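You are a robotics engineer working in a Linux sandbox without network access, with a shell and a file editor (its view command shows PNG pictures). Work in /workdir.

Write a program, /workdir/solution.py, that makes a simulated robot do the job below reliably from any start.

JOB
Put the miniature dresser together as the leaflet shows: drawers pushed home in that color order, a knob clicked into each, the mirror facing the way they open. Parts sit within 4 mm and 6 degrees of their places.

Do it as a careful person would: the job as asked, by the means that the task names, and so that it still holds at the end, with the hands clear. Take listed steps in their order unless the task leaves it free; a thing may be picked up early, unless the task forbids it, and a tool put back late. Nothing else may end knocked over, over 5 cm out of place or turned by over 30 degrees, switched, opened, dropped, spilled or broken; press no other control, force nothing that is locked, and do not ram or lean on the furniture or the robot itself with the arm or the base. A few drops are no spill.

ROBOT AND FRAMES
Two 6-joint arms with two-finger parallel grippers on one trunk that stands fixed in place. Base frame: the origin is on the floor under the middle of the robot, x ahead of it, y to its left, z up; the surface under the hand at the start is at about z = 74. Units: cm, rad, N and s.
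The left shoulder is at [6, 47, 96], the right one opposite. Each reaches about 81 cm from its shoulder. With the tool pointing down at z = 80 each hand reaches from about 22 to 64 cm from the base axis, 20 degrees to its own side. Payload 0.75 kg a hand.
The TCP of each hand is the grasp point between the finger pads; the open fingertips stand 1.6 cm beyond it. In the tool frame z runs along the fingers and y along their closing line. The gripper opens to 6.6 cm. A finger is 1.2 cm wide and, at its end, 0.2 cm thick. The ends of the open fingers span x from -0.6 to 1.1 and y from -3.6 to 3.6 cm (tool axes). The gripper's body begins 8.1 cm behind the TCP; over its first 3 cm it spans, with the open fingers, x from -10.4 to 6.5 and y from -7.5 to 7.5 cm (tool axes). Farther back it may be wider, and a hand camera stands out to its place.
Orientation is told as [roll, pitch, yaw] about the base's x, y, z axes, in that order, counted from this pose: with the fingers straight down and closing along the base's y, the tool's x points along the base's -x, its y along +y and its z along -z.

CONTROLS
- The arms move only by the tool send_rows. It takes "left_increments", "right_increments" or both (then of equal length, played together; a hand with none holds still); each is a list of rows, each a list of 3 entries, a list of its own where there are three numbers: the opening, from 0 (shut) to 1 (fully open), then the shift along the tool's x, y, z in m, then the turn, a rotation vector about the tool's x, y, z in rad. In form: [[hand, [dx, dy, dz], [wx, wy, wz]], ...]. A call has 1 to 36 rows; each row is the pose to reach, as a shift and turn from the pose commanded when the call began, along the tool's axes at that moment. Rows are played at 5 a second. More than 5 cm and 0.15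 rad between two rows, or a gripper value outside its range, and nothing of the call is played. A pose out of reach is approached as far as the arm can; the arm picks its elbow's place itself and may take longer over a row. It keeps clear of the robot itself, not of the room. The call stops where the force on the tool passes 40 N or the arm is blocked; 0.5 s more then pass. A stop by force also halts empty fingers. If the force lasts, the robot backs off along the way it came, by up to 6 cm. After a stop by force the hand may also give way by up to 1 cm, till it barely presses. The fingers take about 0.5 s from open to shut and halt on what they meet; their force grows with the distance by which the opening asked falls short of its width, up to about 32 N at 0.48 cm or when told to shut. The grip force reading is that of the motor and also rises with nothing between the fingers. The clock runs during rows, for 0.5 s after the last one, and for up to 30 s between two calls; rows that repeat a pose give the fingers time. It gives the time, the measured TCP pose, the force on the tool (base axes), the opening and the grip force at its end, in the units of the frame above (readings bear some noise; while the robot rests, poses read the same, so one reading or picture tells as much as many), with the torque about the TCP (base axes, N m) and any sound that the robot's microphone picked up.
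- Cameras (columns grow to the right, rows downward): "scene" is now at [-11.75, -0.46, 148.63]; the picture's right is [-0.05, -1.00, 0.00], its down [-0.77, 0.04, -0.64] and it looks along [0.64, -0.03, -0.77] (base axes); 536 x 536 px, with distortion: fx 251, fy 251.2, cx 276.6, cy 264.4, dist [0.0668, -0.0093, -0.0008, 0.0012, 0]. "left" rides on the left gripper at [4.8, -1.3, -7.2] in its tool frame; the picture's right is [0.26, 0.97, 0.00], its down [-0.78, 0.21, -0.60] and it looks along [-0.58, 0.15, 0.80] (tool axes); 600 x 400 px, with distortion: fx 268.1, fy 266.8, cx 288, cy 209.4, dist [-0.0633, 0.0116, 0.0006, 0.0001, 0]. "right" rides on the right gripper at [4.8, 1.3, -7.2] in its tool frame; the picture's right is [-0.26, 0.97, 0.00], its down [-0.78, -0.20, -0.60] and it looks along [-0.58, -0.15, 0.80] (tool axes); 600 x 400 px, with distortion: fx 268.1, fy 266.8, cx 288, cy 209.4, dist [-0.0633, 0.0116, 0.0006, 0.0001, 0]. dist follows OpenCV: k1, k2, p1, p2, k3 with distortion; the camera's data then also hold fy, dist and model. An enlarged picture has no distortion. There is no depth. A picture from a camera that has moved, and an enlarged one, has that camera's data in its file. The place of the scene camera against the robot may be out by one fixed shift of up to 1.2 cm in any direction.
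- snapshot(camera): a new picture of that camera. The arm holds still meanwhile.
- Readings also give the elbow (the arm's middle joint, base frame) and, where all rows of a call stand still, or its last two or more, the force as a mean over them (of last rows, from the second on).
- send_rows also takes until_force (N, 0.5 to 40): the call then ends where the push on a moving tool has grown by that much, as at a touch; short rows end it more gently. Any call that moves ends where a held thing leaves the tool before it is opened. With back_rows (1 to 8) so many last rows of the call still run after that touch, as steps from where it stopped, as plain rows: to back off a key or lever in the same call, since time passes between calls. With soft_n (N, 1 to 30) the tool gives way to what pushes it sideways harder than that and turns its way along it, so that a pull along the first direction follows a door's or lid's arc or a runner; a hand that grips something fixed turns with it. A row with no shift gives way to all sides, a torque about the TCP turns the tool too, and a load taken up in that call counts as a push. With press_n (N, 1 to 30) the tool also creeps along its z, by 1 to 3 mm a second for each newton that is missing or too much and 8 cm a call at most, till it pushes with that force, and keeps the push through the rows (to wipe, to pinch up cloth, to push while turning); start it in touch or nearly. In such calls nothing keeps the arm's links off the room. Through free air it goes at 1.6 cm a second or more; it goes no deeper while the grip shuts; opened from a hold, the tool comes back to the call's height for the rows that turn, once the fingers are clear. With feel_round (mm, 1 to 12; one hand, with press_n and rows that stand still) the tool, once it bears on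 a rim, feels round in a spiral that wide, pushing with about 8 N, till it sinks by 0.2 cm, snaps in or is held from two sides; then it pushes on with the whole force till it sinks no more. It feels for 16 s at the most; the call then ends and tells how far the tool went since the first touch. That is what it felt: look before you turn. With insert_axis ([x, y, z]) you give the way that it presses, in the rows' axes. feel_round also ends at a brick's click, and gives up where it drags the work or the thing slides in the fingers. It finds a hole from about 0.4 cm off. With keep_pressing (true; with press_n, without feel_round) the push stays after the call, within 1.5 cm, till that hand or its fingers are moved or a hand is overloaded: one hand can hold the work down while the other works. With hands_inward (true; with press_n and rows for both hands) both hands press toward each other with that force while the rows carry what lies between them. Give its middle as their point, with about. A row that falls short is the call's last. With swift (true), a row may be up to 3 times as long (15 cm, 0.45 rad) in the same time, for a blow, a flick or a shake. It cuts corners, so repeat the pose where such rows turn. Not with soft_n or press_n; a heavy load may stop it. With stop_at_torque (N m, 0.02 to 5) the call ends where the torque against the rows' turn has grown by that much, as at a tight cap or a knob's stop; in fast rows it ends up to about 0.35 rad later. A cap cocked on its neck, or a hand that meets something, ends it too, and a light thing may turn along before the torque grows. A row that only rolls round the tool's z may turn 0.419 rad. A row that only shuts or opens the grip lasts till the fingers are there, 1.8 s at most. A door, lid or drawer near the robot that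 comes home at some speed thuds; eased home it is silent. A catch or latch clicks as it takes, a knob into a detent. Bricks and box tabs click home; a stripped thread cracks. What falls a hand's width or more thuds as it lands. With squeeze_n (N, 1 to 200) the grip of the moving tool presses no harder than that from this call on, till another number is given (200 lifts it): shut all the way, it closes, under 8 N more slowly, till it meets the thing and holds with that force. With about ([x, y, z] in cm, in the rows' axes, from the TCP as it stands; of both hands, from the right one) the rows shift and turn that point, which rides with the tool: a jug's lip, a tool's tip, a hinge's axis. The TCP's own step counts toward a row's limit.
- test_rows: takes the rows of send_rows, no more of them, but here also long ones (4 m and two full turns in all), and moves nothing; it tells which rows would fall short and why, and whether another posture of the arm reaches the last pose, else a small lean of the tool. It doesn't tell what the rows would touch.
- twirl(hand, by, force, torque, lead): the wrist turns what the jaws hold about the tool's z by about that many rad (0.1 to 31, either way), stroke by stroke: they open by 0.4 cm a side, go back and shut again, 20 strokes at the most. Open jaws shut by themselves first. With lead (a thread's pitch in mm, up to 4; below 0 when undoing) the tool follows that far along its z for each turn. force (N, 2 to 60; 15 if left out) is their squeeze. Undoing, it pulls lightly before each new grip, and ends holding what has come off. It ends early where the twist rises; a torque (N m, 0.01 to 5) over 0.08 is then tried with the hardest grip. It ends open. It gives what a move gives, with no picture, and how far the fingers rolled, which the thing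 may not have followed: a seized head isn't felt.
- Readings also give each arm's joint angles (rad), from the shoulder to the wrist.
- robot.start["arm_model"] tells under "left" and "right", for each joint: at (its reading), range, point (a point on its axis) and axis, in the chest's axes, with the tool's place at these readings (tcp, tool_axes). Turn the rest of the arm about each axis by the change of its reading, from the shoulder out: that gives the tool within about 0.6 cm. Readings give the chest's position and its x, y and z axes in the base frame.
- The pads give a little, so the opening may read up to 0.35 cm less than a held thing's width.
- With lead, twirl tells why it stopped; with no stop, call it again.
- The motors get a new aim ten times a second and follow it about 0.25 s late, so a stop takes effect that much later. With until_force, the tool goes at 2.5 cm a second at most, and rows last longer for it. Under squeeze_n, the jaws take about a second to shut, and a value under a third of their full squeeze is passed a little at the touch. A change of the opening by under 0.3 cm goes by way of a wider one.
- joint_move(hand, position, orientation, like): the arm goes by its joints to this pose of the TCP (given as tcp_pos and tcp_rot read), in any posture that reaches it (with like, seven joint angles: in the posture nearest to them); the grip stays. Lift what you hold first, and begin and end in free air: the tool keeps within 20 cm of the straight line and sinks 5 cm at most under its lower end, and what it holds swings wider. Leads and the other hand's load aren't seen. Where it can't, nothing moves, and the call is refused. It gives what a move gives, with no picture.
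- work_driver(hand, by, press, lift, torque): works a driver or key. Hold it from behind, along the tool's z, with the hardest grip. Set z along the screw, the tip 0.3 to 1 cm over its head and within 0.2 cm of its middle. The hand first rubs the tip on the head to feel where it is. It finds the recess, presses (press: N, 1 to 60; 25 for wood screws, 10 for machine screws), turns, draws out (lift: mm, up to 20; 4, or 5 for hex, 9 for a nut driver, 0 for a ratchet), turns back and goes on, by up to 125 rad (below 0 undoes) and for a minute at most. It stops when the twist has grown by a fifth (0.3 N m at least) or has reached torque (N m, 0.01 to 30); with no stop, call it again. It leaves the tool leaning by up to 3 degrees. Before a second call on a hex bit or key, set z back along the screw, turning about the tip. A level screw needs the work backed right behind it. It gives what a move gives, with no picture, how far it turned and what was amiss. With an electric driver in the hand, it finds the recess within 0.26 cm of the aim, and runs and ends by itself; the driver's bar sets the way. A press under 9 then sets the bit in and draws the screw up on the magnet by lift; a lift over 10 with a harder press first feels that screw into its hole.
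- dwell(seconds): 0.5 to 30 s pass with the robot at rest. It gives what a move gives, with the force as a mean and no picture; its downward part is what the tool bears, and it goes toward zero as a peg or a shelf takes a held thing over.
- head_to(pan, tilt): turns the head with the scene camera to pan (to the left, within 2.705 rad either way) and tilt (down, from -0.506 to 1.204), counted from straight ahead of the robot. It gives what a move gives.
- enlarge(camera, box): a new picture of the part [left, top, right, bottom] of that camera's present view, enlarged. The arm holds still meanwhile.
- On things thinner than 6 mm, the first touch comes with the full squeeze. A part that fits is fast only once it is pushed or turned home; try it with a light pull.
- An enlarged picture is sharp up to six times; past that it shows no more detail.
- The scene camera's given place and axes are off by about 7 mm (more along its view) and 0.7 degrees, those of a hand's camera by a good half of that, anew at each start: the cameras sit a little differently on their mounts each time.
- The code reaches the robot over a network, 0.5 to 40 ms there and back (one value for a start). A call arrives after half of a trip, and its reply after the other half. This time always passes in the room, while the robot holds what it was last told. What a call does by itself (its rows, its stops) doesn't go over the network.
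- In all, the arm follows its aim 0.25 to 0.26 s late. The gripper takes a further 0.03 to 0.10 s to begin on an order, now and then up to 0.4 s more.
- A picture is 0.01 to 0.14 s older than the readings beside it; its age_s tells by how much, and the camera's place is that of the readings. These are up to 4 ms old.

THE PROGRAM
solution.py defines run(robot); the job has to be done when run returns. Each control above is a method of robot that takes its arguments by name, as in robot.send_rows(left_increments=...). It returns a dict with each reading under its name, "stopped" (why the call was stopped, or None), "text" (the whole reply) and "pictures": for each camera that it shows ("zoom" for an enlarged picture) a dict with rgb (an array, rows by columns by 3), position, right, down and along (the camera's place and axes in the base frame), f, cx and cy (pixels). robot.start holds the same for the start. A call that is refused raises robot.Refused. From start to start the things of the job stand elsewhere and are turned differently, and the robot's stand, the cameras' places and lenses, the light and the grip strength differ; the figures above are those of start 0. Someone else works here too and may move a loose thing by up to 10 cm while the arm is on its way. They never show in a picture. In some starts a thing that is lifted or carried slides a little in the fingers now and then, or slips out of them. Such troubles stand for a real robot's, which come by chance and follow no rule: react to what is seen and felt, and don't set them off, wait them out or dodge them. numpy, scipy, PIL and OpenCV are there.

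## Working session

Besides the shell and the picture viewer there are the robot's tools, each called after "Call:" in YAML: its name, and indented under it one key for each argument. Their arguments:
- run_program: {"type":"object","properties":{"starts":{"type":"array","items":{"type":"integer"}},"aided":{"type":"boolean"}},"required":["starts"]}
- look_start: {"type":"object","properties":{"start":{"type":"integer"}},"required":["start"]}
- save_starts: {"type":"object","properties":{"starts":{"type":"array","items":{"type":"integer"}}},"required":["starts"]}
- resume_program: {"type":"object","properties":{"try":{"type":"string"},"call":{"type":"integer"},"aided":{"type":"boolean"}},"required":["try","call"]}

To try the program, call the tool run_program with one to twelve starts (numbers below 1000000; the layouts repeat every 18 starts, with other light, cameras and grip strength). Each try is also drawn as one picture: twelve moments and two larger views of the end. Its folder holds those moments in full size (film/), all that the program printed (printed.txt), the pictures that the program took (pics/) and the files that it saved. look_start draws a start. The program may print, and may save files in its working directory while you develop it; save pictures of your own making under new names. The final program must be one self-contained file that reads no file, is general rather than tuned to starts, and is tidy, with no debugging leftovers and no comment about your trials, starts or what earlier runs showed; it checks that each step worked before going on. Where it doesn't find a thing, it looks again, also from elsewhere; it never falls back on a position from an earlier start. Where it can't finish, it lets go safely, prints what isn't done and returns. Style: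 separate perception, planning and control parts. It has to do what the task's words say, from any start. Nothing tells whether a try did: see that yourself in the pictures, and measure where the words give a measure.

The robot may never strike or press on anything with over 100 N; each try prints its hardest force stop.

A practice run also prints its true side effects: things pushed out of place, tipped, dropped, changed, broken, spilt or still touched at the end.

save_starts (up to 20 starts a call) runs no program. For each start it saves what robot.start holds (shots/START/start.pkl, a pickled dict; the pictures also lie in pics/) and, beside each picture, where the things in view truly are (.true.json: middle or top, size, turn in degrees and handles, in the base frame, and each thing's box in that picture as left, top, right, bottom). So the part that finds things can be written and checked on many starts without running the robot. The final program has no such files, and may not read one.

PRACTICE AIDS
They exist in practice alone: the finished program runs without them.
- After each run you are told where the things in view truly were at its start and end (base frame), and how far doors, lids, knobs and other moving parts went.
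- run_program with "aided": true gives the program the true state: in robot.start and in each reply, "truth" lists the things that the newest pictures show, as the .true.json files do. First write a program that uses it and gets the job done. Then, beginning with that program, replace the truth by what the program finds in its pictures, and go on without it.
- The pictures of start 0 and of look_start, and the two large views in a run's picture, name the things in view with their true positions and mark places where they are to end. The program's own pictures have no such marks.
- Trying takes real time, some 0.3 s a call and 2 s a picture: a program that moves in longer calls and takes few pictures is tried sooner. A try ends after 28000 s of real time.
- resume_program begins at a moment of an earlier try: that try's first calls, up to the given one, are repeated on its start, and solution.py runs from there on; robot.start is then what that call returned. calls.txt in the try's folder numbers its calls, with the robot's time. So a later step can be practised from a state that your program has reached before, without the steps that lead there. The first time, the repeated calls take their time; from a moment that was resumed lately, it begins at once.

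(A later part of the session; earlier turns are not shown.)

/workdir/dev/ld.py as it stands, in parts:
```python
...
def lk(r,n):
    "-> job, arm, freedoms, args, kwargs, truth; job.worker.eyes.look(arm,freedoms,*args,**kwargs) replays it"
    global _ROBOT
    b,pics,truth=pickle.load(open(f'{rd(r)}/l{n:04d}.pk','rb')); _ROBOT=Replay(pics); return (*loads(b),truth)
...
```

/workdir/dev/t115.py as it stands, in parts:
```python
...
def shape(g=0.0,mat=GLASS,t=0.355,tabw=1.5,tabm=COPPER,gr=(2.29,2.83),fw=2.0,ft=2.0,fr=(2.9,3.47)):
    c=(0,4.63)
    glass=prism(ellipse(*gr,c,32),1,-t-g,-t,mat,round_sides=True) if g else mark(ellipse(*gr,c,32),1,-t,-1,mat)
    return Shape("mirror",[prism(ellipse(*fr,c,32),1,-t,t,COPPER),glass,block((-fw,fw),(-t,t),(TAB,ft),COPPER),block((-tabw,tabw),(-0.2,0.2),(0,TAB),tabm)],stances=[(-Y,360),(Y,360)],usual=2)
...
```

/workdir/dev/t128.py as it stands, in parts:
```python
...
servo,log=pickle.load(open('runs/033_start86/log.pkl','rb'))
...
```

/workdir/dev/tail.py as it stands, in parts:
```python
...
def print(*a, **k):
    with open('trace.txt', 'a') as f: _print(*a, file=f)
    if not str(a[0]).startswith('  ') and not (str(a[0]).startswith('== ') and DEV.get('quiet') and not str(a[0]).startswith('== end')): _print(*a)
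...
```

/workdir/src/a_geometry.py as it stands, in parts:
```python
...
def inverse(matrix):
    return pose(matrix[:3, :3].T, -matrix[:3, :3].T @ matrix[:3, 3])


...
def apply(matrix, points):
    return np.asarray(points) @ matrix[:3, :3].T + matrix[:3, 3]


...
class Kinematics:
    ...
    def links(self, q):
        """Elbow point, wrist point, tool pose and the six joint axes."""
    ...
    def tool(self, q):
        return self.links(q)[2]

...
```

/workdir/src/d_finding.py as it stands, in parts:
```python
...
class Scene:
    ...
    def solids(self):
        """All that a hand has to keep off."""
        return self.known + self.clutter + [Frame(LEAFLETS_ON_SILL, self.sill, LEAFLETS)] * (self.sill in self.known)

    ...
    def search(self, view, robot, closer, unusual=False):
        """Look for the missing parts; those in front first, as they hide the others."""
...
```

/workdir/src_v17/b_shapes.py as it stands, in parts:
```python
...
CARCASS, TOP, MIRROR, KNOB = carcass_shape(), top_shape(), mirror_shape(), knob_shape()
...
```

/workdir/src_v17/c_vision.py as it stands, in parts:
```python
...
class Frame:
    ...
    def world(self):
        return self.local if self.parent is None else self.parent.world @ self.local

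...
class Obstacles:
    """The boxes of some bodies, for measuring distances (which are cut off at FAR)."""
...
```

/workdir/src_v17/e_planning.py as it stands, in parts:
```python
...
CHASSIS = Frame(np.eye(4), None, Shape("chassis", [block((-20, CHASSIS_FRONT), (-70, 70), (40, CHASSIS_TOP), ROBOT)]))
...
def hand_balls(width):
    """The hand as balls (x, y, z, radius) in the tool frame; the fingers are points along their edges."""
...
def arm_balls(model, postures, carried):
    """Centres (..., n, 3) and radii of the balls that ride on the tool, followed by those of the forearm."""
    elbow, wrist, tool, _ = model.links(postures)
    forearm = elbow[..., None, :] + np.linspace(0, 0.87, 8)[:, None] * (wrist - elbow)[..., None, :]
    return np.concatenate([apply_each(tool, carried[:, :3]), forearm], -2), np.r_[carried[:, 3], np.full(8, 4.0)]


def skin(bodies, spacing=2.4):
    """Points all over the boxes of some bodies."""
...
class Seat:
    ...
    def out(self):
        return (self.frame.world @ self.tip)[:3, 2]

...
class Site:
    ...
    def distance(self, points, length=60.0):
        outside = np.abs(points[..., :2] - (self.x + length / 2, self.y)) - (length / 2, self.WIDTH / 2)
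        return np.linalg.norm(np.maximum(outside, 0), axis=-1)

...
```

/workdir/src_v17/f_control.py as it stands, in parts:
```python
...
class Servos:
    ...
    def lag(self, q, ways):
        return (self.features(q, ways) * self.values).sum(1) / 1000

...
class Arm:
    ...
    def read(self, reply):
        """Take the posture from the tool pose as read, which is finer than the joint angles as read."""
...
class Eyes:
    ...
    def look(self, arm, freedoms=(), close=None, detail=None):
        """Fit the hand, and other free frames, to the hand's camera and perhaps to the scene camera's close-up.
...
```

```bash
cd /workdir && cat dev/t128.py; sed -n '/#14[0-9] /,/#175/p' runs/034_start106/trace.txt | head -50; python - <<'EOF'
import pickle
L=pickle.load(open('/workdir/runs/034_start101/log.pkl','rb'))
print(type(L),len(L)); print({k:(v if k!='rows' else '..') for k,v in L[262].items()} if isinstance(L[262],dict) else str(L[262])[:1500])
EOF
```

```text
exec(open('/workdir/dev/ld.py').read())
servo,log=pickle.load(open('runs/033_start86/log.pkl','rb'))
job=ck('033_start86',20); W=job.worker; S=job.scene; arm=W.arms[0]
np.set_printoptions(precision=2,suppress=True,linewidth=200)
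for n,name,k,r in log:
    if n==1184: print({a:b for a,b in r.items() if a.startswith('left') or a in('stopped','heard')})
for n,side,q0,a0,aims,q1,load,r,f in servo:
    if n==1184:
        sp=W.space(arm,2.6)
        for i,a in enumerate(aims):
            q=a-arm.servos.lag(a,np.zeros(6)); t=arm.model.tool(q); el,wr,_,_=arm.model.links(q)
            c,rad=arm_balls(arm.model,q,hand_balls(2.6))
            g={b.name:(Obstacles([b]).distance(c)-rad).min() for b in S.solids()+[CHASSIS]}
            b=min(g,key=g.get)
            print(i+1,t[:3,3],t[:3,2],'elbow',el,'wrist',wr,b,'%.1f'%g[b],'strain %.1f'%strain(arm.model,q),q)
        print('stopped at',arm.model.tool(q1)[:3,3],q1)
   #140 look r 0.88/225 0.84/558 hand 0.04 0.2 | shelf q0.90 0.07 1.0 | carcass q0.79 0.02 0.3  4.0s 
        seen [-0.01  0.02 -0.01  0.28  0.34 -0.24]
   #141 fingers (2.2,) -> 2.19
   #146 survey missing [] moved [] 4.1s
== 5 stand the carcass up  #146 t=264 real=472
   plan cream right last=True from [53.  1. 82.] along [ 0.44  0.25 -0.86] to [ 50. -31.  82.] along [ 0.5  -0.08 -0.86] cam [-0.87 -0.05 -0.5 ] 1.0s
   #148 look r 0.82/133 hand 0.11 0.1 | cream q0.91 0.12 0.0  1.9s 
   #151 fingers (0,) -> 3.89
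   #153 STOP stopped in row 3 (right hand): the force on the tool passed its limit at 40 N (the readings are from after the stop); the commanded pose is now the measured one
stand the carcass up: the right arm stopped: stopped in row 3 (right hand): the force on the tool passed its limit at 40 N (the readings are from after the stop); the commanded pose is now the measured one
== 5 stand the carcass up  #153 t=278 real=495 c50
   #159 survey missing [] moved [] 4.3s
   plan cream right last=True from [ 26. -44. 110.] along [ 0.01 -0.05 -1.  ] to [ 50. -31.  83.] along [ 0.5  -0.08 -0.86] cam [-0.86 -0.05 -0.5 ] 0.2s
   #163 look r 0.86/211 0.83/365 hand 0.11 0.5 | cream q0.78 0.11 9.1  5.1s WIDE
   #165 fingers (5.8,) -> 5.78
   #167 look r 0.88/226 hand 0.05 0.2 | cream q0.80 0.05 0.1  1.9s 
   #171 survey missing [] moved [] 5.9s
   plan carcass right last=True from [31. -8. 82.] along [-0.28  0.   -0.96] to [42. -8. 85.] along [ 0.97  0.   -0.26] cam [0.26 0.   0.97] 0.2s
   #173 look r 0.87/314 hand 0.11 0.3 | carcass q0.86 0.04 0.0  4.9s 
   #176 fingers (0,) -> 0.86
   #179 look r 0.75/204 0.84/385 hand 0.03 0.4 | carcass q0.74 0.23 1.0  3.9s 
   #182 look r 0.78/201 0.85/403 hand 0.06 0.1 | carcass q0.76 0.03 0.2  3.3s 
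   #185 fingers (3.0,) -> 2.97
   #188 look r 0.78/347 0.83/443 hand 0.05 0.2 | carcass q0.76 0.34 0.4  3.9s 
   #193 front []
   #193 survey missing [] moved [] 6.1s
== 9 fit the top  #193 t=335 real=622
   plan top right last=True from [ 45. -42.  77.] along [ 0.64 -0.04 -0.76] to [47. -3. 99.] along [ 0.    0.64 -0.77] cam [-0.   -0.77 -0.64] 0.4s
   #195 look r 0.86/227 hand 0.21 0.4 | top q0.88 0.18 0.1  1.2s 
   #198 fingers (0,) -> 2.32
   #203 look r 0.87/143 0.90/329 hand 0.08 0.3 | top q0.88 0.02 0.3 | carcass q0.70 0.13 0.2  5.0s 
        seen [-0.31  0.06  2.7   0.21  0.16 -0.3 ]
   #204 guide [ 0.07  0.12  1.29  0.14 -0.1   0.01] [18.1, 13.6, 0.5] w2.32
   #206 look r 0.89/143 0.92/319 hand 0.05 0.0 | top q0.87 0.00 0.1 | carcass q0.73 0.02 0.1  3.3s 
        seen [ 0.03  0.14  1.31  0.16 -0.17  0.03]
   #207 guide [ 0.1   0.1   0.72  0.08 -0.22 -0.17] [17.4, 12.2, 1.7] w2.32
   #208 guide [ 0.02 -0.02  1.5  -0.33 -0.16 -0.49] [0.2, -1.1, -7.1] w2.32
   #209 guide [ 0.    0.    0.97  0.15  0.06 -0.06] [15.0, 11.4, 2.0] w2.32
   #210 guide [-0.01  0.06  0.02  0.35  0.07 -0.03] [6.4, 4.6, 7.0] w2.32
   #212 look r 0.89/143 0.91/330 hand 0.02 0.0 | top q0.88 0.00 0.1 | carcass q0.69 0.02 0.1  5.2s 
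        seen [-0.    0.05  0.01  0.3   0.03 -0.02]
   #213 guide [-0.13  0.11  0.03  0.2   0.83 -0.18] [9.5, 5.4, 10.8] w2.32
   #214 guide [-0.08  0.02  0.08 -0.12  0.31 -0.21] [-14.0, -11.5, -3.7] w2.32
   #216 look r 0.89/147 0.91/332 hand 0.03 0.0 | top q0.88 0.02 0.7 | carcass q0.71 0.06 0.3  4.2s 
        seen [-0.06  0.07  0.08 -0.03 -0.39 -0.09]
   #217 fingers (4.2,) -> 4.21
   #223 front []
   #223 survey missing [] moved [] 6.2s
== 10 fit the cream drawer  #223 t=377 real=703
   plan cream right last=True from [ 50. -32.  82.] along [ 0.17 -0.1  -0.98] to [36. -2. 94.] along [ 0.98 -0.18 -0.09] cam [-0.18 -0.98  0.02] 1.8s
<class 'tuple'> 2Traceback (most recent call last):
  File "<stdin>", line 3, in <module>
IndexError: tuple index out of range
```

```bash
cd /workdir && cat > dev/t142.py <<'EOF'
import glob,re
for f in sorted(glob.glob('/workdir/runs/03[34]_*/trace.txt')):
    L=open(f).read().split('\n'); out=[]; plan=None
    for i,l in enumerate(L):
        if l.startswith('   plan') and re.search('cream|green|teal|blue',l): plan=l
        m=re.search(r'look \w .*\| (cream|green|teal|blue) q(\S+) (\S+) (\S+) \| carcass',l)
        if m and 'fingers (5.8,)' in L[i-1] and 'seen' in L[i-2]:
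            h=re.findall(r'-?\d+\.\d*',L[i-2])[2]
            al=re.findall(r'along \[(.*?)\]',plan)[1].split()
            out.append(f'{m[1][0]} h{h} d{m[3]} ax{al[0]}')
    print(f.split('/')[-2][4:],' | '.join(out))
EOF
python dev/t142.py
```

```text
start84 
start85 c h3.94 d0.11 ax0.98 | g h3.46 d0.23 ax0.86
start86 c h3.61 d0.18 ax0.98 | g h3.07 d0.09 ax0.93
start87 
start88 c h3.7 d0.38 ax0.98 | g h2.98 d0.17 ax0.86
start89 c h3.87 d0.48 ax0.98 | g h3.1 d0.09 ax0.87
start90 c h3.78 d0.36 ax0.94 | g h3.32 d0.15 ax0.86
start91 c h3.89 d0.10 ax0.98 | g h3.4 d0.16 ax0.88
start92 c h3.96 d0.21 ax0.94 | g h2.94 d0.12 ax0.86
start93 c h3.76 d0.34 ax0.94 | g h2.86 d0.14 ax1.
start94 c h3.6 d0.12 ax0.98 | g h3.21 d0.22 ax0.87
start95 c h3.68 d0.25 ax0.98 | g h3.02 d0.15 ax0.86
start100 c h3.74 d0.31 ax0.98 | g h3.1 d0.14 ax0.98
start101 c h4.29 d0.00 ax0.26
start102 c h3.17 d0.13 ax0.94 | g h3.17 d0.11 ax0.86
start103 c h3.67 d0.20 ax0.98 | g h3.09 d0.18 ax0.87
start104 c h3.86 d0.45 ax0.98 | g h3.9 d0.10 ax0.94
start105 c h3.49 d0.05 ax0.98 | g h3.13 d0.14 ax0.86
start106 c h3.55 d0.06 ax0.98 | g h3.06 d0.17 ax0.93
start107 c h3.91 d0.61 ax0.98 | g h2.94 d0.15 ax0.98
start96 c h4.41 d0.29 ax0.98 | g h3.16 d0.08 ax0.98
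start97 c h3.66 d0.22 ax0.98 | g h3.15 d0.11 ax0.86
start98 c h3.98 d0.19 ax0.94 | g h3.1 d0.09 ax0.86
start99 c h4.02 d0.31 ax0.98 | g h2.99 d0.12 ax0.94
```

```bash
cd /workdir && cat > dev/t143.py <<'EOF'
exec(open('/workdir/dev/ld.py').read())
servo,log=pickle.load(open('runs/034_start106/log.pkl','rb'))
job,arm,fr,a_,k_,_=lk('034_start106',148); W=job.worker; S=job.scene
W.eyes.look(arm,fr,*a_,**k_)
np.set_printoptions(precision=2,suppress=True,linewidth=200)
part=fr[0].node
print(part.world.round(2)); print('sill',S.sill.world[:3,3],'carcass',S.carcass.world.round(2))
print('hull',apply(part.world,part.shape.hull).min(0),apply(part.world,part.shape.hull).max(0))
print('carcass hull',apply(S.carcass.world,CARCASS.hull).min(0),apply(S.carcass.world,CARCASS.hull).max(0))
for n,name,k,r in log:
    if 149<=n<=154: print(n,{a:b for a,b in r.items() if a in('right_tcp_pos','right_ft_force','right_moment','right_gripper_width','stopped','heard')})
local=None
for n,side,q0,a0,aims,q1,load,r,f in servo:
    if n==151: local=inverse(arm.model.tool(q1))@part.world
    if n in(152,153):
        for i,a in enumerate(aims[:8]):
            q=a-arm.servos.lag(a,np.zeros(6)); t=arm.model.tool(q); el,wr,_,_=arm.model.links(q)
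            c,rad=arm_balls(arm.model,q,hand_balls(3.9))
            others=[b for b in S.solids()+[CHASSIS] if b is not part]
            g={b.name:(Obstacles([b]).distance(c)-rad).min() for b in others}
            pts=apply(t@local@inverse(part.world),skin([part]))
            h={b.name:(Obstacles([b]).distance(pts)).min() for b in others}
            b=min(g,key=g.get); b2=min(h,key=h.get)
            print(n,i+1,t[:3,3],t[:3,2],'wrist',wr,b,'%.1f'%g[b],'load',b2,'%.1f'%h[b2],q)
        print('stopped at',arm.model.tool(q1)[:3,3],q1)
EOF
OMP_NUM_THREADS=1 python dev/t143.py; grep -n "class Space" -A95 src/e_planning.py
```

```text
[[ 0.78  0.   -0.63 52.64]
 [ 0.63 -0.    0.78  1.35]
 [ 0.   -1.   -0.   82.9 ]
 [ 0.    0.    0.    1.  ]]
sill [ 57.2  -21.15  74.  ] carcass [[-0.01 -0.02  1.   20.29]
 [-1.   -0.   -0.01 -1.64]
 [ 0.   -1.   -0.02 79.22]
 [ 0.    0.    0.    1.  ]]
hull [47.26 -3.54 74.  ] [58.02  6.24 82.91]
carcass hull [20.15 -8.37 74.03] [43.74  5.01 84.25]
149 {'stopped': None, 'right_tcp_pos': [52.89, 3.34, 82.65], 'right_ft_force': [-16.1, -18.0, 1.5], 'right_moment': [0.1, -0.07, -0.09], 'right_gripper_width': 5.78}
150 {'stopped': None, 'right_tcp_pos': [52.96, 3.27, 82.63], 'right_ft_force': [-16.2, -19.3, 1.2], 'right_moment': [0.18, -0.07, -0.04], 'right_gripper_width': 3.89}
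151 {'stopped': None, 'right_tcp_pos': [52.97, 3.27, 82.63], 'right_ft_force': [-15.7, -18.0, 2.2], 'right_moment': [0.2, -0.01, -0.01], 'right_gripper_width': 3.89}
152 {'stopped': None, 'right_tcp_pos': [52.73, 3.1, 84.25], 'right_ft_force': [13.0, 16.5, -10.1], 'right_moment': [-0.05, 0.19, -0.07], 'right_gripper_width': 3.89}
153 {'stopped': 'stopped in row 3 (right hand): the force on the tool passed its limit at 40 N (the readings are from after the stop); the commanded pose is now the measured one', 'right_tcp_pos': [51.9, 2.96, 84.71], 'right_ft_force': [-16.9, -19.4, -0.1], 'right_moment': [-0.03, -0.05, 0.01], 'right_gripper_width': 3.89}
154 {'stopped': None, 'right_tcp_pos': [51.91, 3.05, 84.65], 'right_ft_force': [-18.5, -20.3, -0.2], 'right_moment': [0.09, -0.16, -0.01], 'right_gripper_width': 3.89}
152 1 [53.09  1.2  84.89] [ 0.46  0.27 -0.85] wrist [ 43.99  -4.04 101.89] sill 1.8 load leaflets -0.7 [ 0.85  1.07  0.61 -0.16  0.94  0.19]
152 2 [53.08  1.18 85.89] [ 0.46  0.27 -0.85] wrist [ 43.98  -4.05 102.89] sill 1.8 load leaflets -0.8 [ 0.85  1.06  0.59 -0.16  0.97  0.18]
152 3 [53.06  1.16 86.9 ] [ 0.46  0.27 -0.85] wrist [ 43.97  -4.07 103.89] leaflets 2.0 load leaflets -0.8 [ 0.85  1.05  0.57 -0.15  0.99  0.18]
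152 4 [53.06  1.16 86.9 ] [ 0.46  0.27 -0.85] wrist [ 43.97  -4.07 103.89] leaflets 2.0 load leaflets -0.8 [ 0.85  1.05  0.57 -0.15  0.99  0.18]
stopped at [52.48  0.98 84.18] [ 0.86  1.09  0.57 -0.15  1.    0.19]
153 1 [51.73  0.62 87.53] [ 0.43  0.24 -0.87] wrist [ 43.17  -4.08 104.95] leaflets 3.4 load leaflets 0.4 [ 0.86  1.    0.63 -0.15  1.03  0.18]
153 2 [51.12  0.02 90.23] [ 0.43  0.24 -0.87] wrist [ 42.56  -4.68 107.65] bench 3.8 load sill 0.9 [ 0.86  0.93  0.69 -0.15  1.05  0.17]
153 3 [50.41 -0.71 92.87] [ 0.43  0.24 -0.87] wrist [ 41.85  -5.4  110.29] bench 3.8 load sill 1.7 [ 0.87  0.85  0.74 -0.15  1.07  0.17]
153 4 [49.59 -1.56 95.44] [ 0.43  0.24 -0.87] wrist [ 41.03  -6.25 112.86] bench 3.8 load leaflets 2.8 [ 0.87  0.78  0.79 -0.15  1.09  0.17]
153 5 [48.67 -2.53 97.92] [ 0.43  0.24 -0.87] wrist [ 40.12  -7.23 115.35] bench 3.8 load leaflets 4.4 [ 0.87  0.71  0.84 -0.15  1.11  0.16]
153 6 [ 47.66  -3.63 100.32] [ 0.43  0.24 -0.87] wrist [ 39.1   -8.32 117.75] bench 3.8 load leaflets 6.0 [ 0.87  0.63  0.9  -0.14  1.13  0.16]
153 7 [ 46.54  -4.84 102.61] [ 0.43  0.24 -0.87] wrist [ 38.    -9.54 120.04] bench 3.8 load leaflets 7.6 [ 0.87  0.56  0.95 -0.14  1.16  0.16]
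153 8 [ 48.02  -7.67 101.78] [ 0.45  0.2  -0.87] wrist [ 38.97 -11.59 119.15] bench 3.8 load leaflets 5.8 [ 0.83  0.51  1.05 -0.18  1.1   0.24]
stopped at [51.66  0.83 84.64] [ 0.86  1.06  0.61 -0.15  1.02  0.18]
68:class Space:
69-    """The room that one arm has among some bodies and the other arm, with a finger opening and perhaps a load."""
70-
71-    def __init__(self, model, bodies, width, other=None, load=None):
72-        self.model, self.other = model, other
73-        self.obstacles = Obstacles([*bodies, CHASSIS])
74-        self.carried = hand_balls(width)
75-        if load is not None:
76-            self.carried = np.vstack([self.carried, np.insert(load, 3, 0, 1)])
77-
78-    def gaps(self, postures):
79-        """How far the whole arm, and how far its bulky parts, stay from the bodies."""
80-        centres, radii = arm_balls(self.model, postures, self.carried)
81-        gaps = self.obstacles.distance(centres) - radii
82-        return np.array([gaps.min(-1), gaps[..., radii > 0].min(-1)])
83-
84-    def clearance(self, postures):
85-        """How far the arm stays from the bodies and from the other arm."""
86-        centres, radii = arm_balls(self.model, postures, self.carried)
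87-        nearest = (self.obstacles.distance(centres) - radii).min(-1)
88-        if self.other is not None:
89-            for centre, radius in zip(*self.other):
90-                if np.linalg.norm(np.clip(centre, centres.min((0, 1)), centres.max((0, 1))) - centre) < 14:
91-                    nearest = np.minimum(nearest, (np.linalg.norm(centres - centre, axis=-1) - radii).min(-1) - radius - 1)
92-        return nearest
93-
94-    def dense(self, corners, step=3.0, turn_step=0.115):
95-        """Postures along straight joint moves through the corners, near enough together to be rows."""
96-        path = [corners[0]]
97-        for start, end in zip(corners, corners[1:]):
98-            shares = np.linspace(0, 1, 25)
99-            tools = self.model.tool(start + shares[:, None] * (end - start))
100-            cosines = (np.einsum("nij,nij->n", tools[1:, :3, :3], tools[:-1, :3, :3]) - 1) / 2
101-            lengths = np.maximum(np.linalg.norm(np.diff(tools[:, :3, 3], axis=0), axis=1) / step, np.arccos(np.clip(cosines, -1, 1)) / turn_step)
102-            lengths = np.r_[0, np.cumsum(np.maximum(lengths, np.abs(end - start).max() / 24 / 0.2) + 1e-6)]
103-            marks = np.linspace(0, lengths[-1], math.ceil(lengths[-1]) + 1)[1:]
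104-            path += list(start + np.interp(marks, lengths, shares)[:, None] * (end - start))
105-        return np.array(path)
106-
107-    def free(self, path, ends, margin):
108-        """Whether a path keeps the margin, and stays above low clutter, except as it leaves and nears its ends."""
109-        tools, strained = self.model.tool(path), np.isinf(strain(self.model, path))
110-        away = [np.linalg.norm(tools[:, :3, 3] - tools[k, :3, 3], axis=1) for k in (0, -1)]
111-        if (strained & (away[0] > 5 * strained[0])).any():
112-            return False
113-        aside = np.min([np.linalg.norm(tools[:, :2, 3] - tools[k, :2, 3], axis=1) for k in (0, -1)], 0)
114-        lowest = (tools[:, 2, :3] @ self.carried[:, :3].T - self.carried[:, 3]).min(1) + tools[:, 2, 3]
115-        if ((lowest < TABLE + CLUTTER_HEIGHT) & (aside > 4)).any():
116-            return False
117-        needed = np.minimum(margin, np.minimum(*(end - 0.2 + 0.15 * distance for end, distance in zip(ends, away))))
118-        return all((self.clearance(path[k::3]) >= needed[k::3]).all() for k in range(min(3, len(path))))
119-
120-    def raised(self, posture):
121-        """Postures above and behind this one, and beside it where that gives more room."""
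122-        tool = self.model.tool(posture)
123-        inward = unit((self.model.shoulder - tool[:3, 3]) * (1, 1, 0))
124-        steps = [Z * 5, Z * 10, Z * 16, -tool[:3, 2] * 6, -tool[:3, 2] * 12, Z * 10 + inward * 4, Z * 18 + inward * 8, Z * 26 + inward * 12]
125-        asides = [Z * height + turn(Z * angle) @ X * 4 for height in (2, 7) for angle in np.arange(6) * np.pi / 3]
126-        postures, reached = self.model.solve(np.array([shift(*step) @ tool for step in steps + asides]))
127-        reached &= np.abs(postures - posture).max(1) < 1.2
128-        nearby = list(postures[:len(steps)][reached[:len(steps)]])
129-        if self.clearance(postures[[0, 3]]).min() < 2.5:
130-            beside = postures[len(steps):]
131-            rooms = np.where(reached[len(steps):], self.clearance(beside) + self.clearance((beside + 2 * posture) / 3), -np.inf)
132-            nearby += [beside[k] for k in np.argsort(-rooms)[:3] if rooms[k] > 0]
133-        return nearby + [posture - (0, lean, 0, 0, 0, 0) for lean in (0.2, 0.45) if reached[:len(steps)].sum() < 5]
134-
135-    def route(self, start, goal, margins=(2.5, 1.3)):
136-        """A free path of postures from start to goal, or None."""
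137-        ends = self.clearance(np.array([start, goal]))
138-        options = [[q for q in (start, a, b, goal) if q is not None]
139-                   for a in [None, *self.raised(start)] for b in [None, *self.raised(goal)]]
140-        random = np.random.default_rng(0)
141-        for corners in [options[k] for k in random.integers(len(options), size=160)]:
142-            middle = (corners[1] + corners[-2]) / 2 + random.normal((0, -0.3, 0, 0, 0, 0), (0.3, 0.25, 0.3, 0.4, 0.4, 0.4))
143-            options.append(corners[:len(corners) // 2] + [middle] + corners[len(corners) // 2:])
144-        options.sort(key=lambda corners: np.linalg.norm(np.diff(corners, axis=0) * (1, 1, 1, 0.4, 0.5, 0.3), axis=1).sum() + 0.15 * len(corners))
145-        for margin in margins:
146-            for corners in options:
147-                path = self.dense(corners)
148-                if self.free(path, ends, margin):
149-                    return path
150-        return None
151-
152-    def straight(self, tools):
153-        """The postures for a row of tool poses, or None if the arm cannot run through them."""
154-        postures, reached = self.model.solve(np.array(tools))
155-        smooth = len(tools) < 2 or np.abs(np.diff(postures, axis=0)).max() < 0.6
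156-        return postures if reached.all() and smooth and np.isfinite(strain(self.model, postures)).all() else None
157-
158-
159-class Grip:
160-    """A way to hold a part: the tool's pose in the part's frame, the width held and the opening to come with."""
161-
162-    def __init__(self, tool, width, opening, cost):
163-        self.tool, self.width, self.opening, self.cost = tool, width, opening, cost
```

```bash
cd /workdir && grep -n "SILL\|LEAFLETS" src/b_shapes.py; sed -n 1,66p src/e_planning.py; sed -n 338,470p src/e_planning.py
```

```text
167:EDGE_BEFORE_RACK, SILL_BEHIND_RACK, SILL_HEIGHT = 20.5, 14.6, 11.0
182:SILL = Shape("sill", [block((0, 16), (-100, 22), (SILL_HEIGHT - 1.2, SILL_HEIGHT), UNKNOWN)],
183:             [((0, -120, SILL_HEIGHT - 1.2), (30, 120, SILL_HEIGHT)), ((2, -120, 0), (30, 120, SILL_HEIGHT))])
184:LEAFLETS, LEAFLETS_ON_SILL = Shape("leaflets", [block((0, 15), (9.5, 120), (0, 30), UNKNOWN)]), shift(z=SILL_HEIGHT) @ spin(Y, 0.26)


# ======================================================================================
# Planning: free space, grips and moves
# ======================================================================================

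BACK_OFF = 4.5
CHASSIS_FRONT, CHASSIS_TOP, CHASSIS_MARGIN = 17.0, 83.0, 1.1
CHASSIS = Frame(np.eye(4), None, Shape("chassis", [block((-20, CHASSIS_FRONT), (-70, 70), (40, CHASSIS_TOP), ROBOT)]))
# What the robot keeps off its forearm, and what it keeps off its chassis: balls (x, y, z, radius) in the tool frame.
HAND_CORNERS = np.array([(-10.6, y, z, 0) for y in (-2.6, 2.6) for z in (-16, -10)] + [(0, y, -11.2, 0) for y in (-7.7, 7.7)])
HAND_BULK = np.array([(x, y, z, 0.5) for x, z in ((-10, -9.8), (-10, -11.4), (-10, -13), (-7, -15)) for y in (-2, 2)]
                     + [(0, y, z, 0.5) for y in (-7.2, 7.2) for z in (-8.5, -10.7)]
                     + [(0, 0, z, radius) for z, radius in ((0, 1.8), (-4.5, 2.6), (-13.5, 3.9), (-17, 3.7), (-20, 3.0))] + [(4.7, 0, -9, 1.5)])
HAND_EYE = np.array([4.8, 0.0, -7.2])
SIGHT_LINE = np.linspace(HAND_EYE, PINCH, 7)[1:5]


def hand_balls(width):
    """The hand as balls (x, y, z, radius) in the tool frame; the fingers are points along their edges."""
    sections = np.vstack([(1.65, -0.35, 1.0, 0.0, 0.25), FINGER_SECTIONS[1:]])[::-1]
    balls = []
    for z in (1.65, 0.8, 0.0, -1.0, -2.0, -3.2, -4.6, -6.2):
        low, high, inner, outer = (np.interp(z, sections[:, 0], sections[:, k]) for k in range(1, 5))
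        balls += [(x, side * (width / 2 + y), z, 0) for side in (-1, 1)
                  for x, y in ((low, inner), (high, inner), (low, outer), (high, outer), ((low + high) / 2, outer))]
    balls += [(x, y, -10, 2.3) for x, y in ((-1.2, 6), (0.3, 6), (-2.2, 3.8), (0.8, 4), (-3.5, 1.5), (1.5, 1.5)) for y in (-y, y)]
    balls += [(0, 0, z, 4.2) for z in (-13.5, -17, -20)]
    balls += [(x, y, z, 2.5) for x, z in ((-5.5, -12.5), (-9.3, -11.8), (-9.3, -14.2), (4.7, -9)) for y in (-1.2, 1.2)]
    return np.array(balls, float)


def arm_balls(model, postures, carried):
    """Centres (..., n, 3) and radii of the balls that ride on the tool, followed by those of the forearm."""
    elbow, wrist, tool, _ = model.links(postures)
    forearm = elbow[..., None, :] + np.linspace(0, 0.87, 8)[:, None] * (wrist - elbow)[..., None, :]
    return np.concatenate([apply_each(tool, carried[:, :3]), forearm], -2), np.r_[carried[:, 3], np.full(8, 4.0)]


def skin(bodies, spacing=2.4):
    """Points all over the boxes of some bodies."""
    points = []
    for body in bodies:
        for low, high in body.shape.boxes:
            counts = np.ceil((high - low) / spacing).astype(int) + 1
            grid = np.stack(np.meshgrid(*(np.linspace(a, b, n) for a, b, n in zip(low, high, counts))), -1).reshape(-1, 3)
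            points.append(apply(body.world, grid[((grid == low) | (grid == high)).any(1)]))
    points = np.vstack(points)
    return points[np.unique(np.rint(points / (0.3 * spacing)), axis=0, return_index=True)[1]]


def strain(model, postures, give=0.0):
    """A cost that is near 0 for easy postures, rises toward the robot's own limits and is infinite beyond them.

    The limits keep some room in hand, of which `give` (rad) may be used up.
    """
    margin = np.minimum(postures - JOINT_LOW, JOINT_HIGH - postures)
    elbow, wrist, tool, _ = Kinematics.links(model, postures)
    corners, bulk = (apply_each(tool, balls[:, :3]) for balls in (HAND_CORNERS, HAND_BULK))
    corners, back = corners - wrist[..., None, :], unit(elbow - wrist)[..., None, :]
    apart = np.linalg.norm(corners - back * np.maximum((corners * back).sum(-1, keepdims=True), 0), axis=-1).min(-1) - 4
    outside = np.maximum(bulk[..., ::2] - (CHASSIS_FRONT, CHASSIS_TOP) - CHASSIS_MARGIN, 0)
    apart = np.minimum(apart, 2 * (np.linalg.norm(outside, axis=-1) - HAND_BULK[:, 3]).min(-1))
    cost = np.exp(-np.maximum(margin, 0) / (0.1, 0.1, 0.25, 0.1, 0.15, 0.1)) @ (2, 2, 6, 2, 2, 2) + np.exp(-np.maximum(apart, 0))
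    return np.where((margin > -give).all(-1) & (apart > -10 * give), cost, np.inf)


class MovePlanner:
    """Chooses arm and grip for bringing a part to one of some places, by way of other places if need be."""

    REGRIP = 4.0

    def __init__(self, scene, arms, part, grips=None):
        self.part, self.arms, self.twins = part, arms, twins_of(part.shape)
        self.family = scene.family(part) or [part]
        self.others = [body for body in scene.solids() if body not in self.family]
        own = Obstacles(self.family)
        self.grips = []
        for grip in grips or grips_of(part.shape):
            balls = hand_balls(grip.opening)
            if part is arms[0].held or (own.distance(apply(part.world @ grip.tool, balls[:, :3])) - balls[:, 3]).min() > 0.05:
                self.grips.append(grip)
        self.tools = np.array([grip.tool for grip in self.grips])

    def postures(self, place):
        """Postures at the grip, backed off and lifted: (arm, grip, twin, 3, 6)."""
        tools = (place.world @ self.twins)[None] @ self.tools[:, None]
        stages = np.stack([tools, tools @ shift(z=-BACK_OFF), place.lift @ tools], -3)
        return np.array([arm.model.solve(stages)[0] for arm in self.arms])

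    def reach_costs(self, place):
        postures = self.postures(place)
        costs = np.array([strain(arm.model, q).max(-1) for arm, q in zip(self.arms, postures)])
        costs[np.ptp(postures, axis=-2).max(-1) > 1.0] = np.inf
        costs[[arm in place.barred_arms for arm in self.arms]] = np.inf
        if self.part.shape is CARCASS:
            tools = place.world @ self.tools @ shift(*PINCH)
            lever = np.abs((np.cross(apply(place.world, CARCASS_WEIGHT) - tools[:, :3, 3], Z) * tools[:, :3, 1]).sum(1))
            costs += np.where(lever < 6, 0.2 * lever ** 2, np.inf)[:, None]
        return costs

    def room_costs(self, place, costs):
        """The reach costs, raised for grips that are tight or blocked, that have failed, or in which the hand's camera is blind."""
        postures, tools = self.postures(place), (place.world @ self.twins)[None] @ self.tools[:, None]
        costs += 3 * (Obstacles(self.others).distance(apply_each(tools, SIGHT_LINE)).min(-1) < 0.5)
        for a, arm in enumerate(self.arms):
            for tool in arm.failed_grips:
                costs[a] += 10 * (np.abs((tools - tool) * (1, 1, 1, 0.2)).max((-1, -2)) < 0.25)
            for opening in {grip.opening for grip in self.grips}:
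                chosen = np.isfinite(costs[a]) & np.array([grip.opening == opening for grip in self.grips])[:, None]
                if chosen.any():
                    room, beside_bulk = Space(arm.model, self.others, opening).gaps(postures[a][chosen]).min(-1)
                    costs[a][chosen] += np.where(room > 0.08, 1.5 * np.exp(-np.maximum(room, 0) / 0.5) + 2.5 * np.exp(-np.maximum(beside_bulk, 0)), np.inf)
        return costs

    def taking_costs(self):
        """What it costs to take the part where it is: (arm, grip)."""
        start = Place(self.part.world, 3.0)
        return self.room_costs(start, self.reach_costs(start)).min(-1)

    def effort(self, place=None):
        """The cost of the best grip that takes the part where it is and, if a place is given, suits that too."""
        costs = self.taking_costs() + [grip.cost for grip in self.grips]
        return (costs if place is None else costs + self.room_costs(place, self.reach_costs(place)).min(-1)).min()

    def touches(self, place):
        """The arms and grips with which the part can be reached at a place, best first."""
        costs = self.room_costs(place, self.reach_costs(place))[..., 0] + [grip.cost for grip in self.grips]
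        costs += 0.3 * np.linalg.norm(self.postures(place)[:, :, 0, 0] - [[arm.q] for arm in self.arms], axis=-1)
        order = np.argsort(costs, axis=None)[:np.isfinite(costs).sum()]
        return [(self.arms[a], self.grips[g]) for a, g in zip(*np.unravel_index(order, costs.shape))]

    def onward(self, places, last):
        """The moves of a part that is held already, best first."""
        costs = np.array([self.room_costs(place, self.reach_costs(place))[0, 0] + place.cost for place in places]).ravel()
        for k in np.argsort(costs)[:np.isfinite(costs).sum()]:
            place, twin = divmod(k, len(self.twins))
            yield Move(self.arms[0], self.grips[0], self.part.world, places[place], self.twins[twin], last)

    def moves(self, goals, stops, lift, setbacks):
        """The first moves of the best plans, best first. After setbacks other grips get their chance."""
        places = [Place(self.part.world, lift), *goals, *stops]
        full = np.array([self.reach_costs(place) for place in places])
        extra = np.array([place.cost for place in places])
        grip_costs = np.tile([grip.cost for grip in self.grips], len(self.arms))
        grip_costs += setbacks * np.random.default_rng(setbacks).random(len(grip_costs))
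        is_goal, checked = np.array([place in goals for place in places]), set()
        while True:
            table = full.min(-1).reshape(len(places), -1)
            remaining, rounds = np.where(is_goal, extra, np.inf), []
            for _ in range(3 if stops else 1):
                arrival = table + remaining[:, None]
                arrival[0] = np.inf
                totals = table + arrival.min(0) + grip_costs
                rounds.append((totals.argmin(1), arrival.argmin(0)))
                remaining = np.where(is_goal, extra, totals.min(1) + self.REGRIP + extra)
            if not np.isfinite(remaining[0]):
                return
            chain = [0]
            for best_grip, best_place in reversed(rounds):
                if not is_goal[chain[-1]]:
                    chain.append(best_place[best_grip[chain[-1]]])
            if set(chain) <= checked:
                a, g = divmod(rounds[-1][0][0], len(self.grips))
                first, second = (self.twins[full[k, a, g].argmin()] for k in chain[:2])
                yield Move(self.arms[a], self.grips[g], self.part.world @ first, places[chain[1]], second, bool(is_goal[chain[1]]))
                full[chain[1], a, g] = np.inf
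            for k in set(chain) - checked:
                full[k] = self.room_costs(places[k], full[k])
                checked.add(k)


def swing(space, hull, grip, start, end):
    """Tool poses that carry the carcass low over the bench between two resting poses, never face down; or None."""
    random = np.random.default_rng(0)
    whole = turn_vector(end[:3, :3] @ start[:3, :3].T)
    turns = [whole] + [whole - 2 * np.pi * unit(whole)] * (norm(whole) > 2.2)
    first, final = (apply(matrix, CARCASS.centre)[:2] for matrix in (start, end))
    plans = [(0.3 * height + 0.1 * norm(aside) + abs(share - 0.5), vector, height, (first + final) / 2 + aside, share)
             for vector in turns for height in (2.0, 4.0, 7.0, 11.0)
             for aside, share in [(np.zeros(2), 0.5), *zip(random.normal(0, 6, (40, 2)), random.choice([0, 0.15, 0.35, 0.5, 0.65, 0.85, 1], 40))]]
    for _, vector, height, via, share in sorted(plans, key=lambda plan: plan[0]):
        keys = np.array([(*first, 0, 0), (*first, 0, height), (*via, share, height), (*final, 1, height), (*final, 1, 2.0)])
        poses = []
        for a, b in zip(keys, keys[1:]):
            count = math.ceil(max(norm(b[:2] - a[:2]) / 1.6, abs(b[3] - a[3]) / 1.0, abs(b[2] - a[2]) * norm(vector) / 0.08))
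            for x, y, done, lifted in np.linspace(a, b, count + 1)[1:]:
                rotation = turn(vector * done) @ start[:3, :3]
                middle = rotation @ CARCASS.centre
                poses.append(pose(rotation, (x - middle[0], y - middle[1], TABLE + lifted - (hull @ rotation[2]).min())))
        poses = np.array(poses)
        postures = space.straight(poses @ grip.tool)
        if postures is not None and (poses[:, 2, 1] < max(0.06, start[2, 1] + 0.01)).all():
            needed = np.minimum(1.2, space.clearance(postures[:1])[0] - 0.3 + 0.2 * np.arange(len(poses)))
            if all((space.clearance(postures[k::4]) > needed[k::4]).all() for k in range(min(4, len(poses)))):
                return poses
    return None
```

```bash
cd /workdir && sed -e "s/034_start106/034_start101/g; s/,148)/,258)/; s/149<=n<=154/259<=n<=264/; s/n==151/n==261/; s/(152,153)/(262,263)/; s/right_/left_/g" dev/t143.py > dev/t144.py && OMP_NUM_THREADS=1 python dev/t144.py | cut -c1-220
```

```text
[[ 0.96  0.    0.29 58.1 ]
 [-0.29 -0.    0.96 14.66]
 [ 0.   -1.   -0.   82.91]
 [ 0.    0.    0.    1.  ]]
sill [ 63.   -15.11  74.  ] carcass [[-0.01  1.   -0.   45.59]
 [-1.   -0.01  0.    0.98]
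 [ 0.    0.    1.   73.99]
 [ 0.    0.    0.    1.  ]]
hull [52.44 11.2  73.99] [63.75 18.12 82.94]
carcass hull [40.43 -5.74 73.97] [50.73  7.73 97.36]
259 {'stopped': None, 'left_tcp_pos': [57.09, 17.14, 81.67], 'left_ft_force': [-9.7, 5.3, 2.8], 'left_moment': [0.08, 0.13, 0.1], 'left_gripper_width': 5.78}
260 {'stopped': None, 'left_tcp_pos': [57.23, 17.19, 81.69], 'left_ft_force': [-7.2, 4.9, 3.4], 'left_moment': [0.07, 0.17, -0.07], 'left_gripper_width': 3.8}
261 {'stopped': None, 'left_tcp_pos': [57.23, 17.19, 81.69], 'left_ft_force': [-7.6, 4.4, 2.4], 'left_moment': [0.09, 0.17, -0.06], 'left_gripper_width': 3.8}
262 {'stopped': None, 'left_tcp_pos': [57.06, 17.3, 84.28], 'left_ft_force': [2.7, -2.8, -8.9], 'left_moment': [-0.12, 0.0, 0.1], 'left_gripper_width': 3.8}
263 {'stopped': None, 'left_tcp_pos': [31.05, 4.35, 94.68], 'left_ft_force': [-2.3, 6.4, 3.4], 'left_moment': [0.18, 0.12, -0.03], 'left_gripper_width': 3.72}
264 {'stopped': None}
262 1 [57.89 14.87 84.35] [ 0.47 -0.23 -0.85] wrist [ 48.36  19.61 101.36] carcass 2.0 load leaflets -0.7 [-0.53  0.68  1.39  0.06  0.56  2.82]
262 2 [57.88 14.88 85.35] [ 0.47 -0.23 -0.85] wrist [ 48.34  19.62 102.36] top 1.7 load leaflets -0.8 [-0.53  0.66  1.39  0.06  0.58  2.83]
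262 3 [57.86 14.89 86.36] [ 0.47 -0.23 -0.85] wrist [ 48.32  19.63 103.36] top 1.4 load leaflets -0.8 [-0.53  0.64  1.38  0.06  0.6   2.83]
262 4 [57.86 14.89 86.36] [ 0.47 -0.23 -0.85] wrist [ 48.32  19.63 103.36] top 1.4 load leaflets -0.8 [-0.53  0.64  1.38  0.06  0.6   2.83]
stopped at [57.28 15.06 84.61] [-0.54  0.66  1.39  0.05  0.6   2.83]
263 1 [56.9  15.6  88.34] [ 0.46 -0.22 -0.86] wrist [ 47.66  20.13 105.57] top 1.8 load sill -0.1 [-0.53  0.58  1.4   0.05  0.66  2.84]
263 2 [56.32 16.   91.14] [ 0.46 -0.22 -0.86] wrist [ 47.07  20.5  108.36] top 3.0 load sill 0.5 [-0.53  0.52  1.41  0.05  0.71  2.84]
263 3 [55.6  16.48 93.88] [ 0.46 -0.22 -0.86] wrist [ 46.34  20.95 111.11] bench 3.8 load leaflets 1.5 [-0.53  0.46  1.41  0.04  0.77  2.85]
263 4 [54.74 17.03 96.57] [ 0.46 -0.22 -0.86] wrist [ 45.48  21.49 113.8 ] bench 3.8 load leaflets 3.0 [-0.53  0.41  1.41  0.04  0.83  2.85]
263 5 [53.74 17.65 99.19] [ 0.46 -0.22 -0.86] wrist [ 44.49  22.1  116.43] bench 3.8 load leaflets 4.7 [-0.53  0.35  1.42  0.04  0.88  2.86]
263 6 [ 52.61  18.34 101.74] [ 0.46 -0.22 -0.86] wrist [ 43.37  22.79 118.98] bench 3.8 load leaflets 6.4 [-0.53  0.29  1.42  0.03  0.94  2.86]
263 7 [ 51.35  19.1  104.2 ] [ 0.46 -0.22 -0.86] wrist [ 42.13  23.56 121.45] bench 3.8 load bench 8.0 [-0.53  0.23  1.42  0.03  1.    2.87]
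263 8 [ 49.97  19.92 106.58] [ 0.46 -0.22 -0.86] wrist [ 40.76  24.4  123.83] bench 3.8 load bench 8.0 [-0.53  0.17  1.43  0.03  1.05  2.87]
stopped at [29.96  1.83 94.27] [-1.35  0.42  2.14  2.15  1.15  2.01]
```

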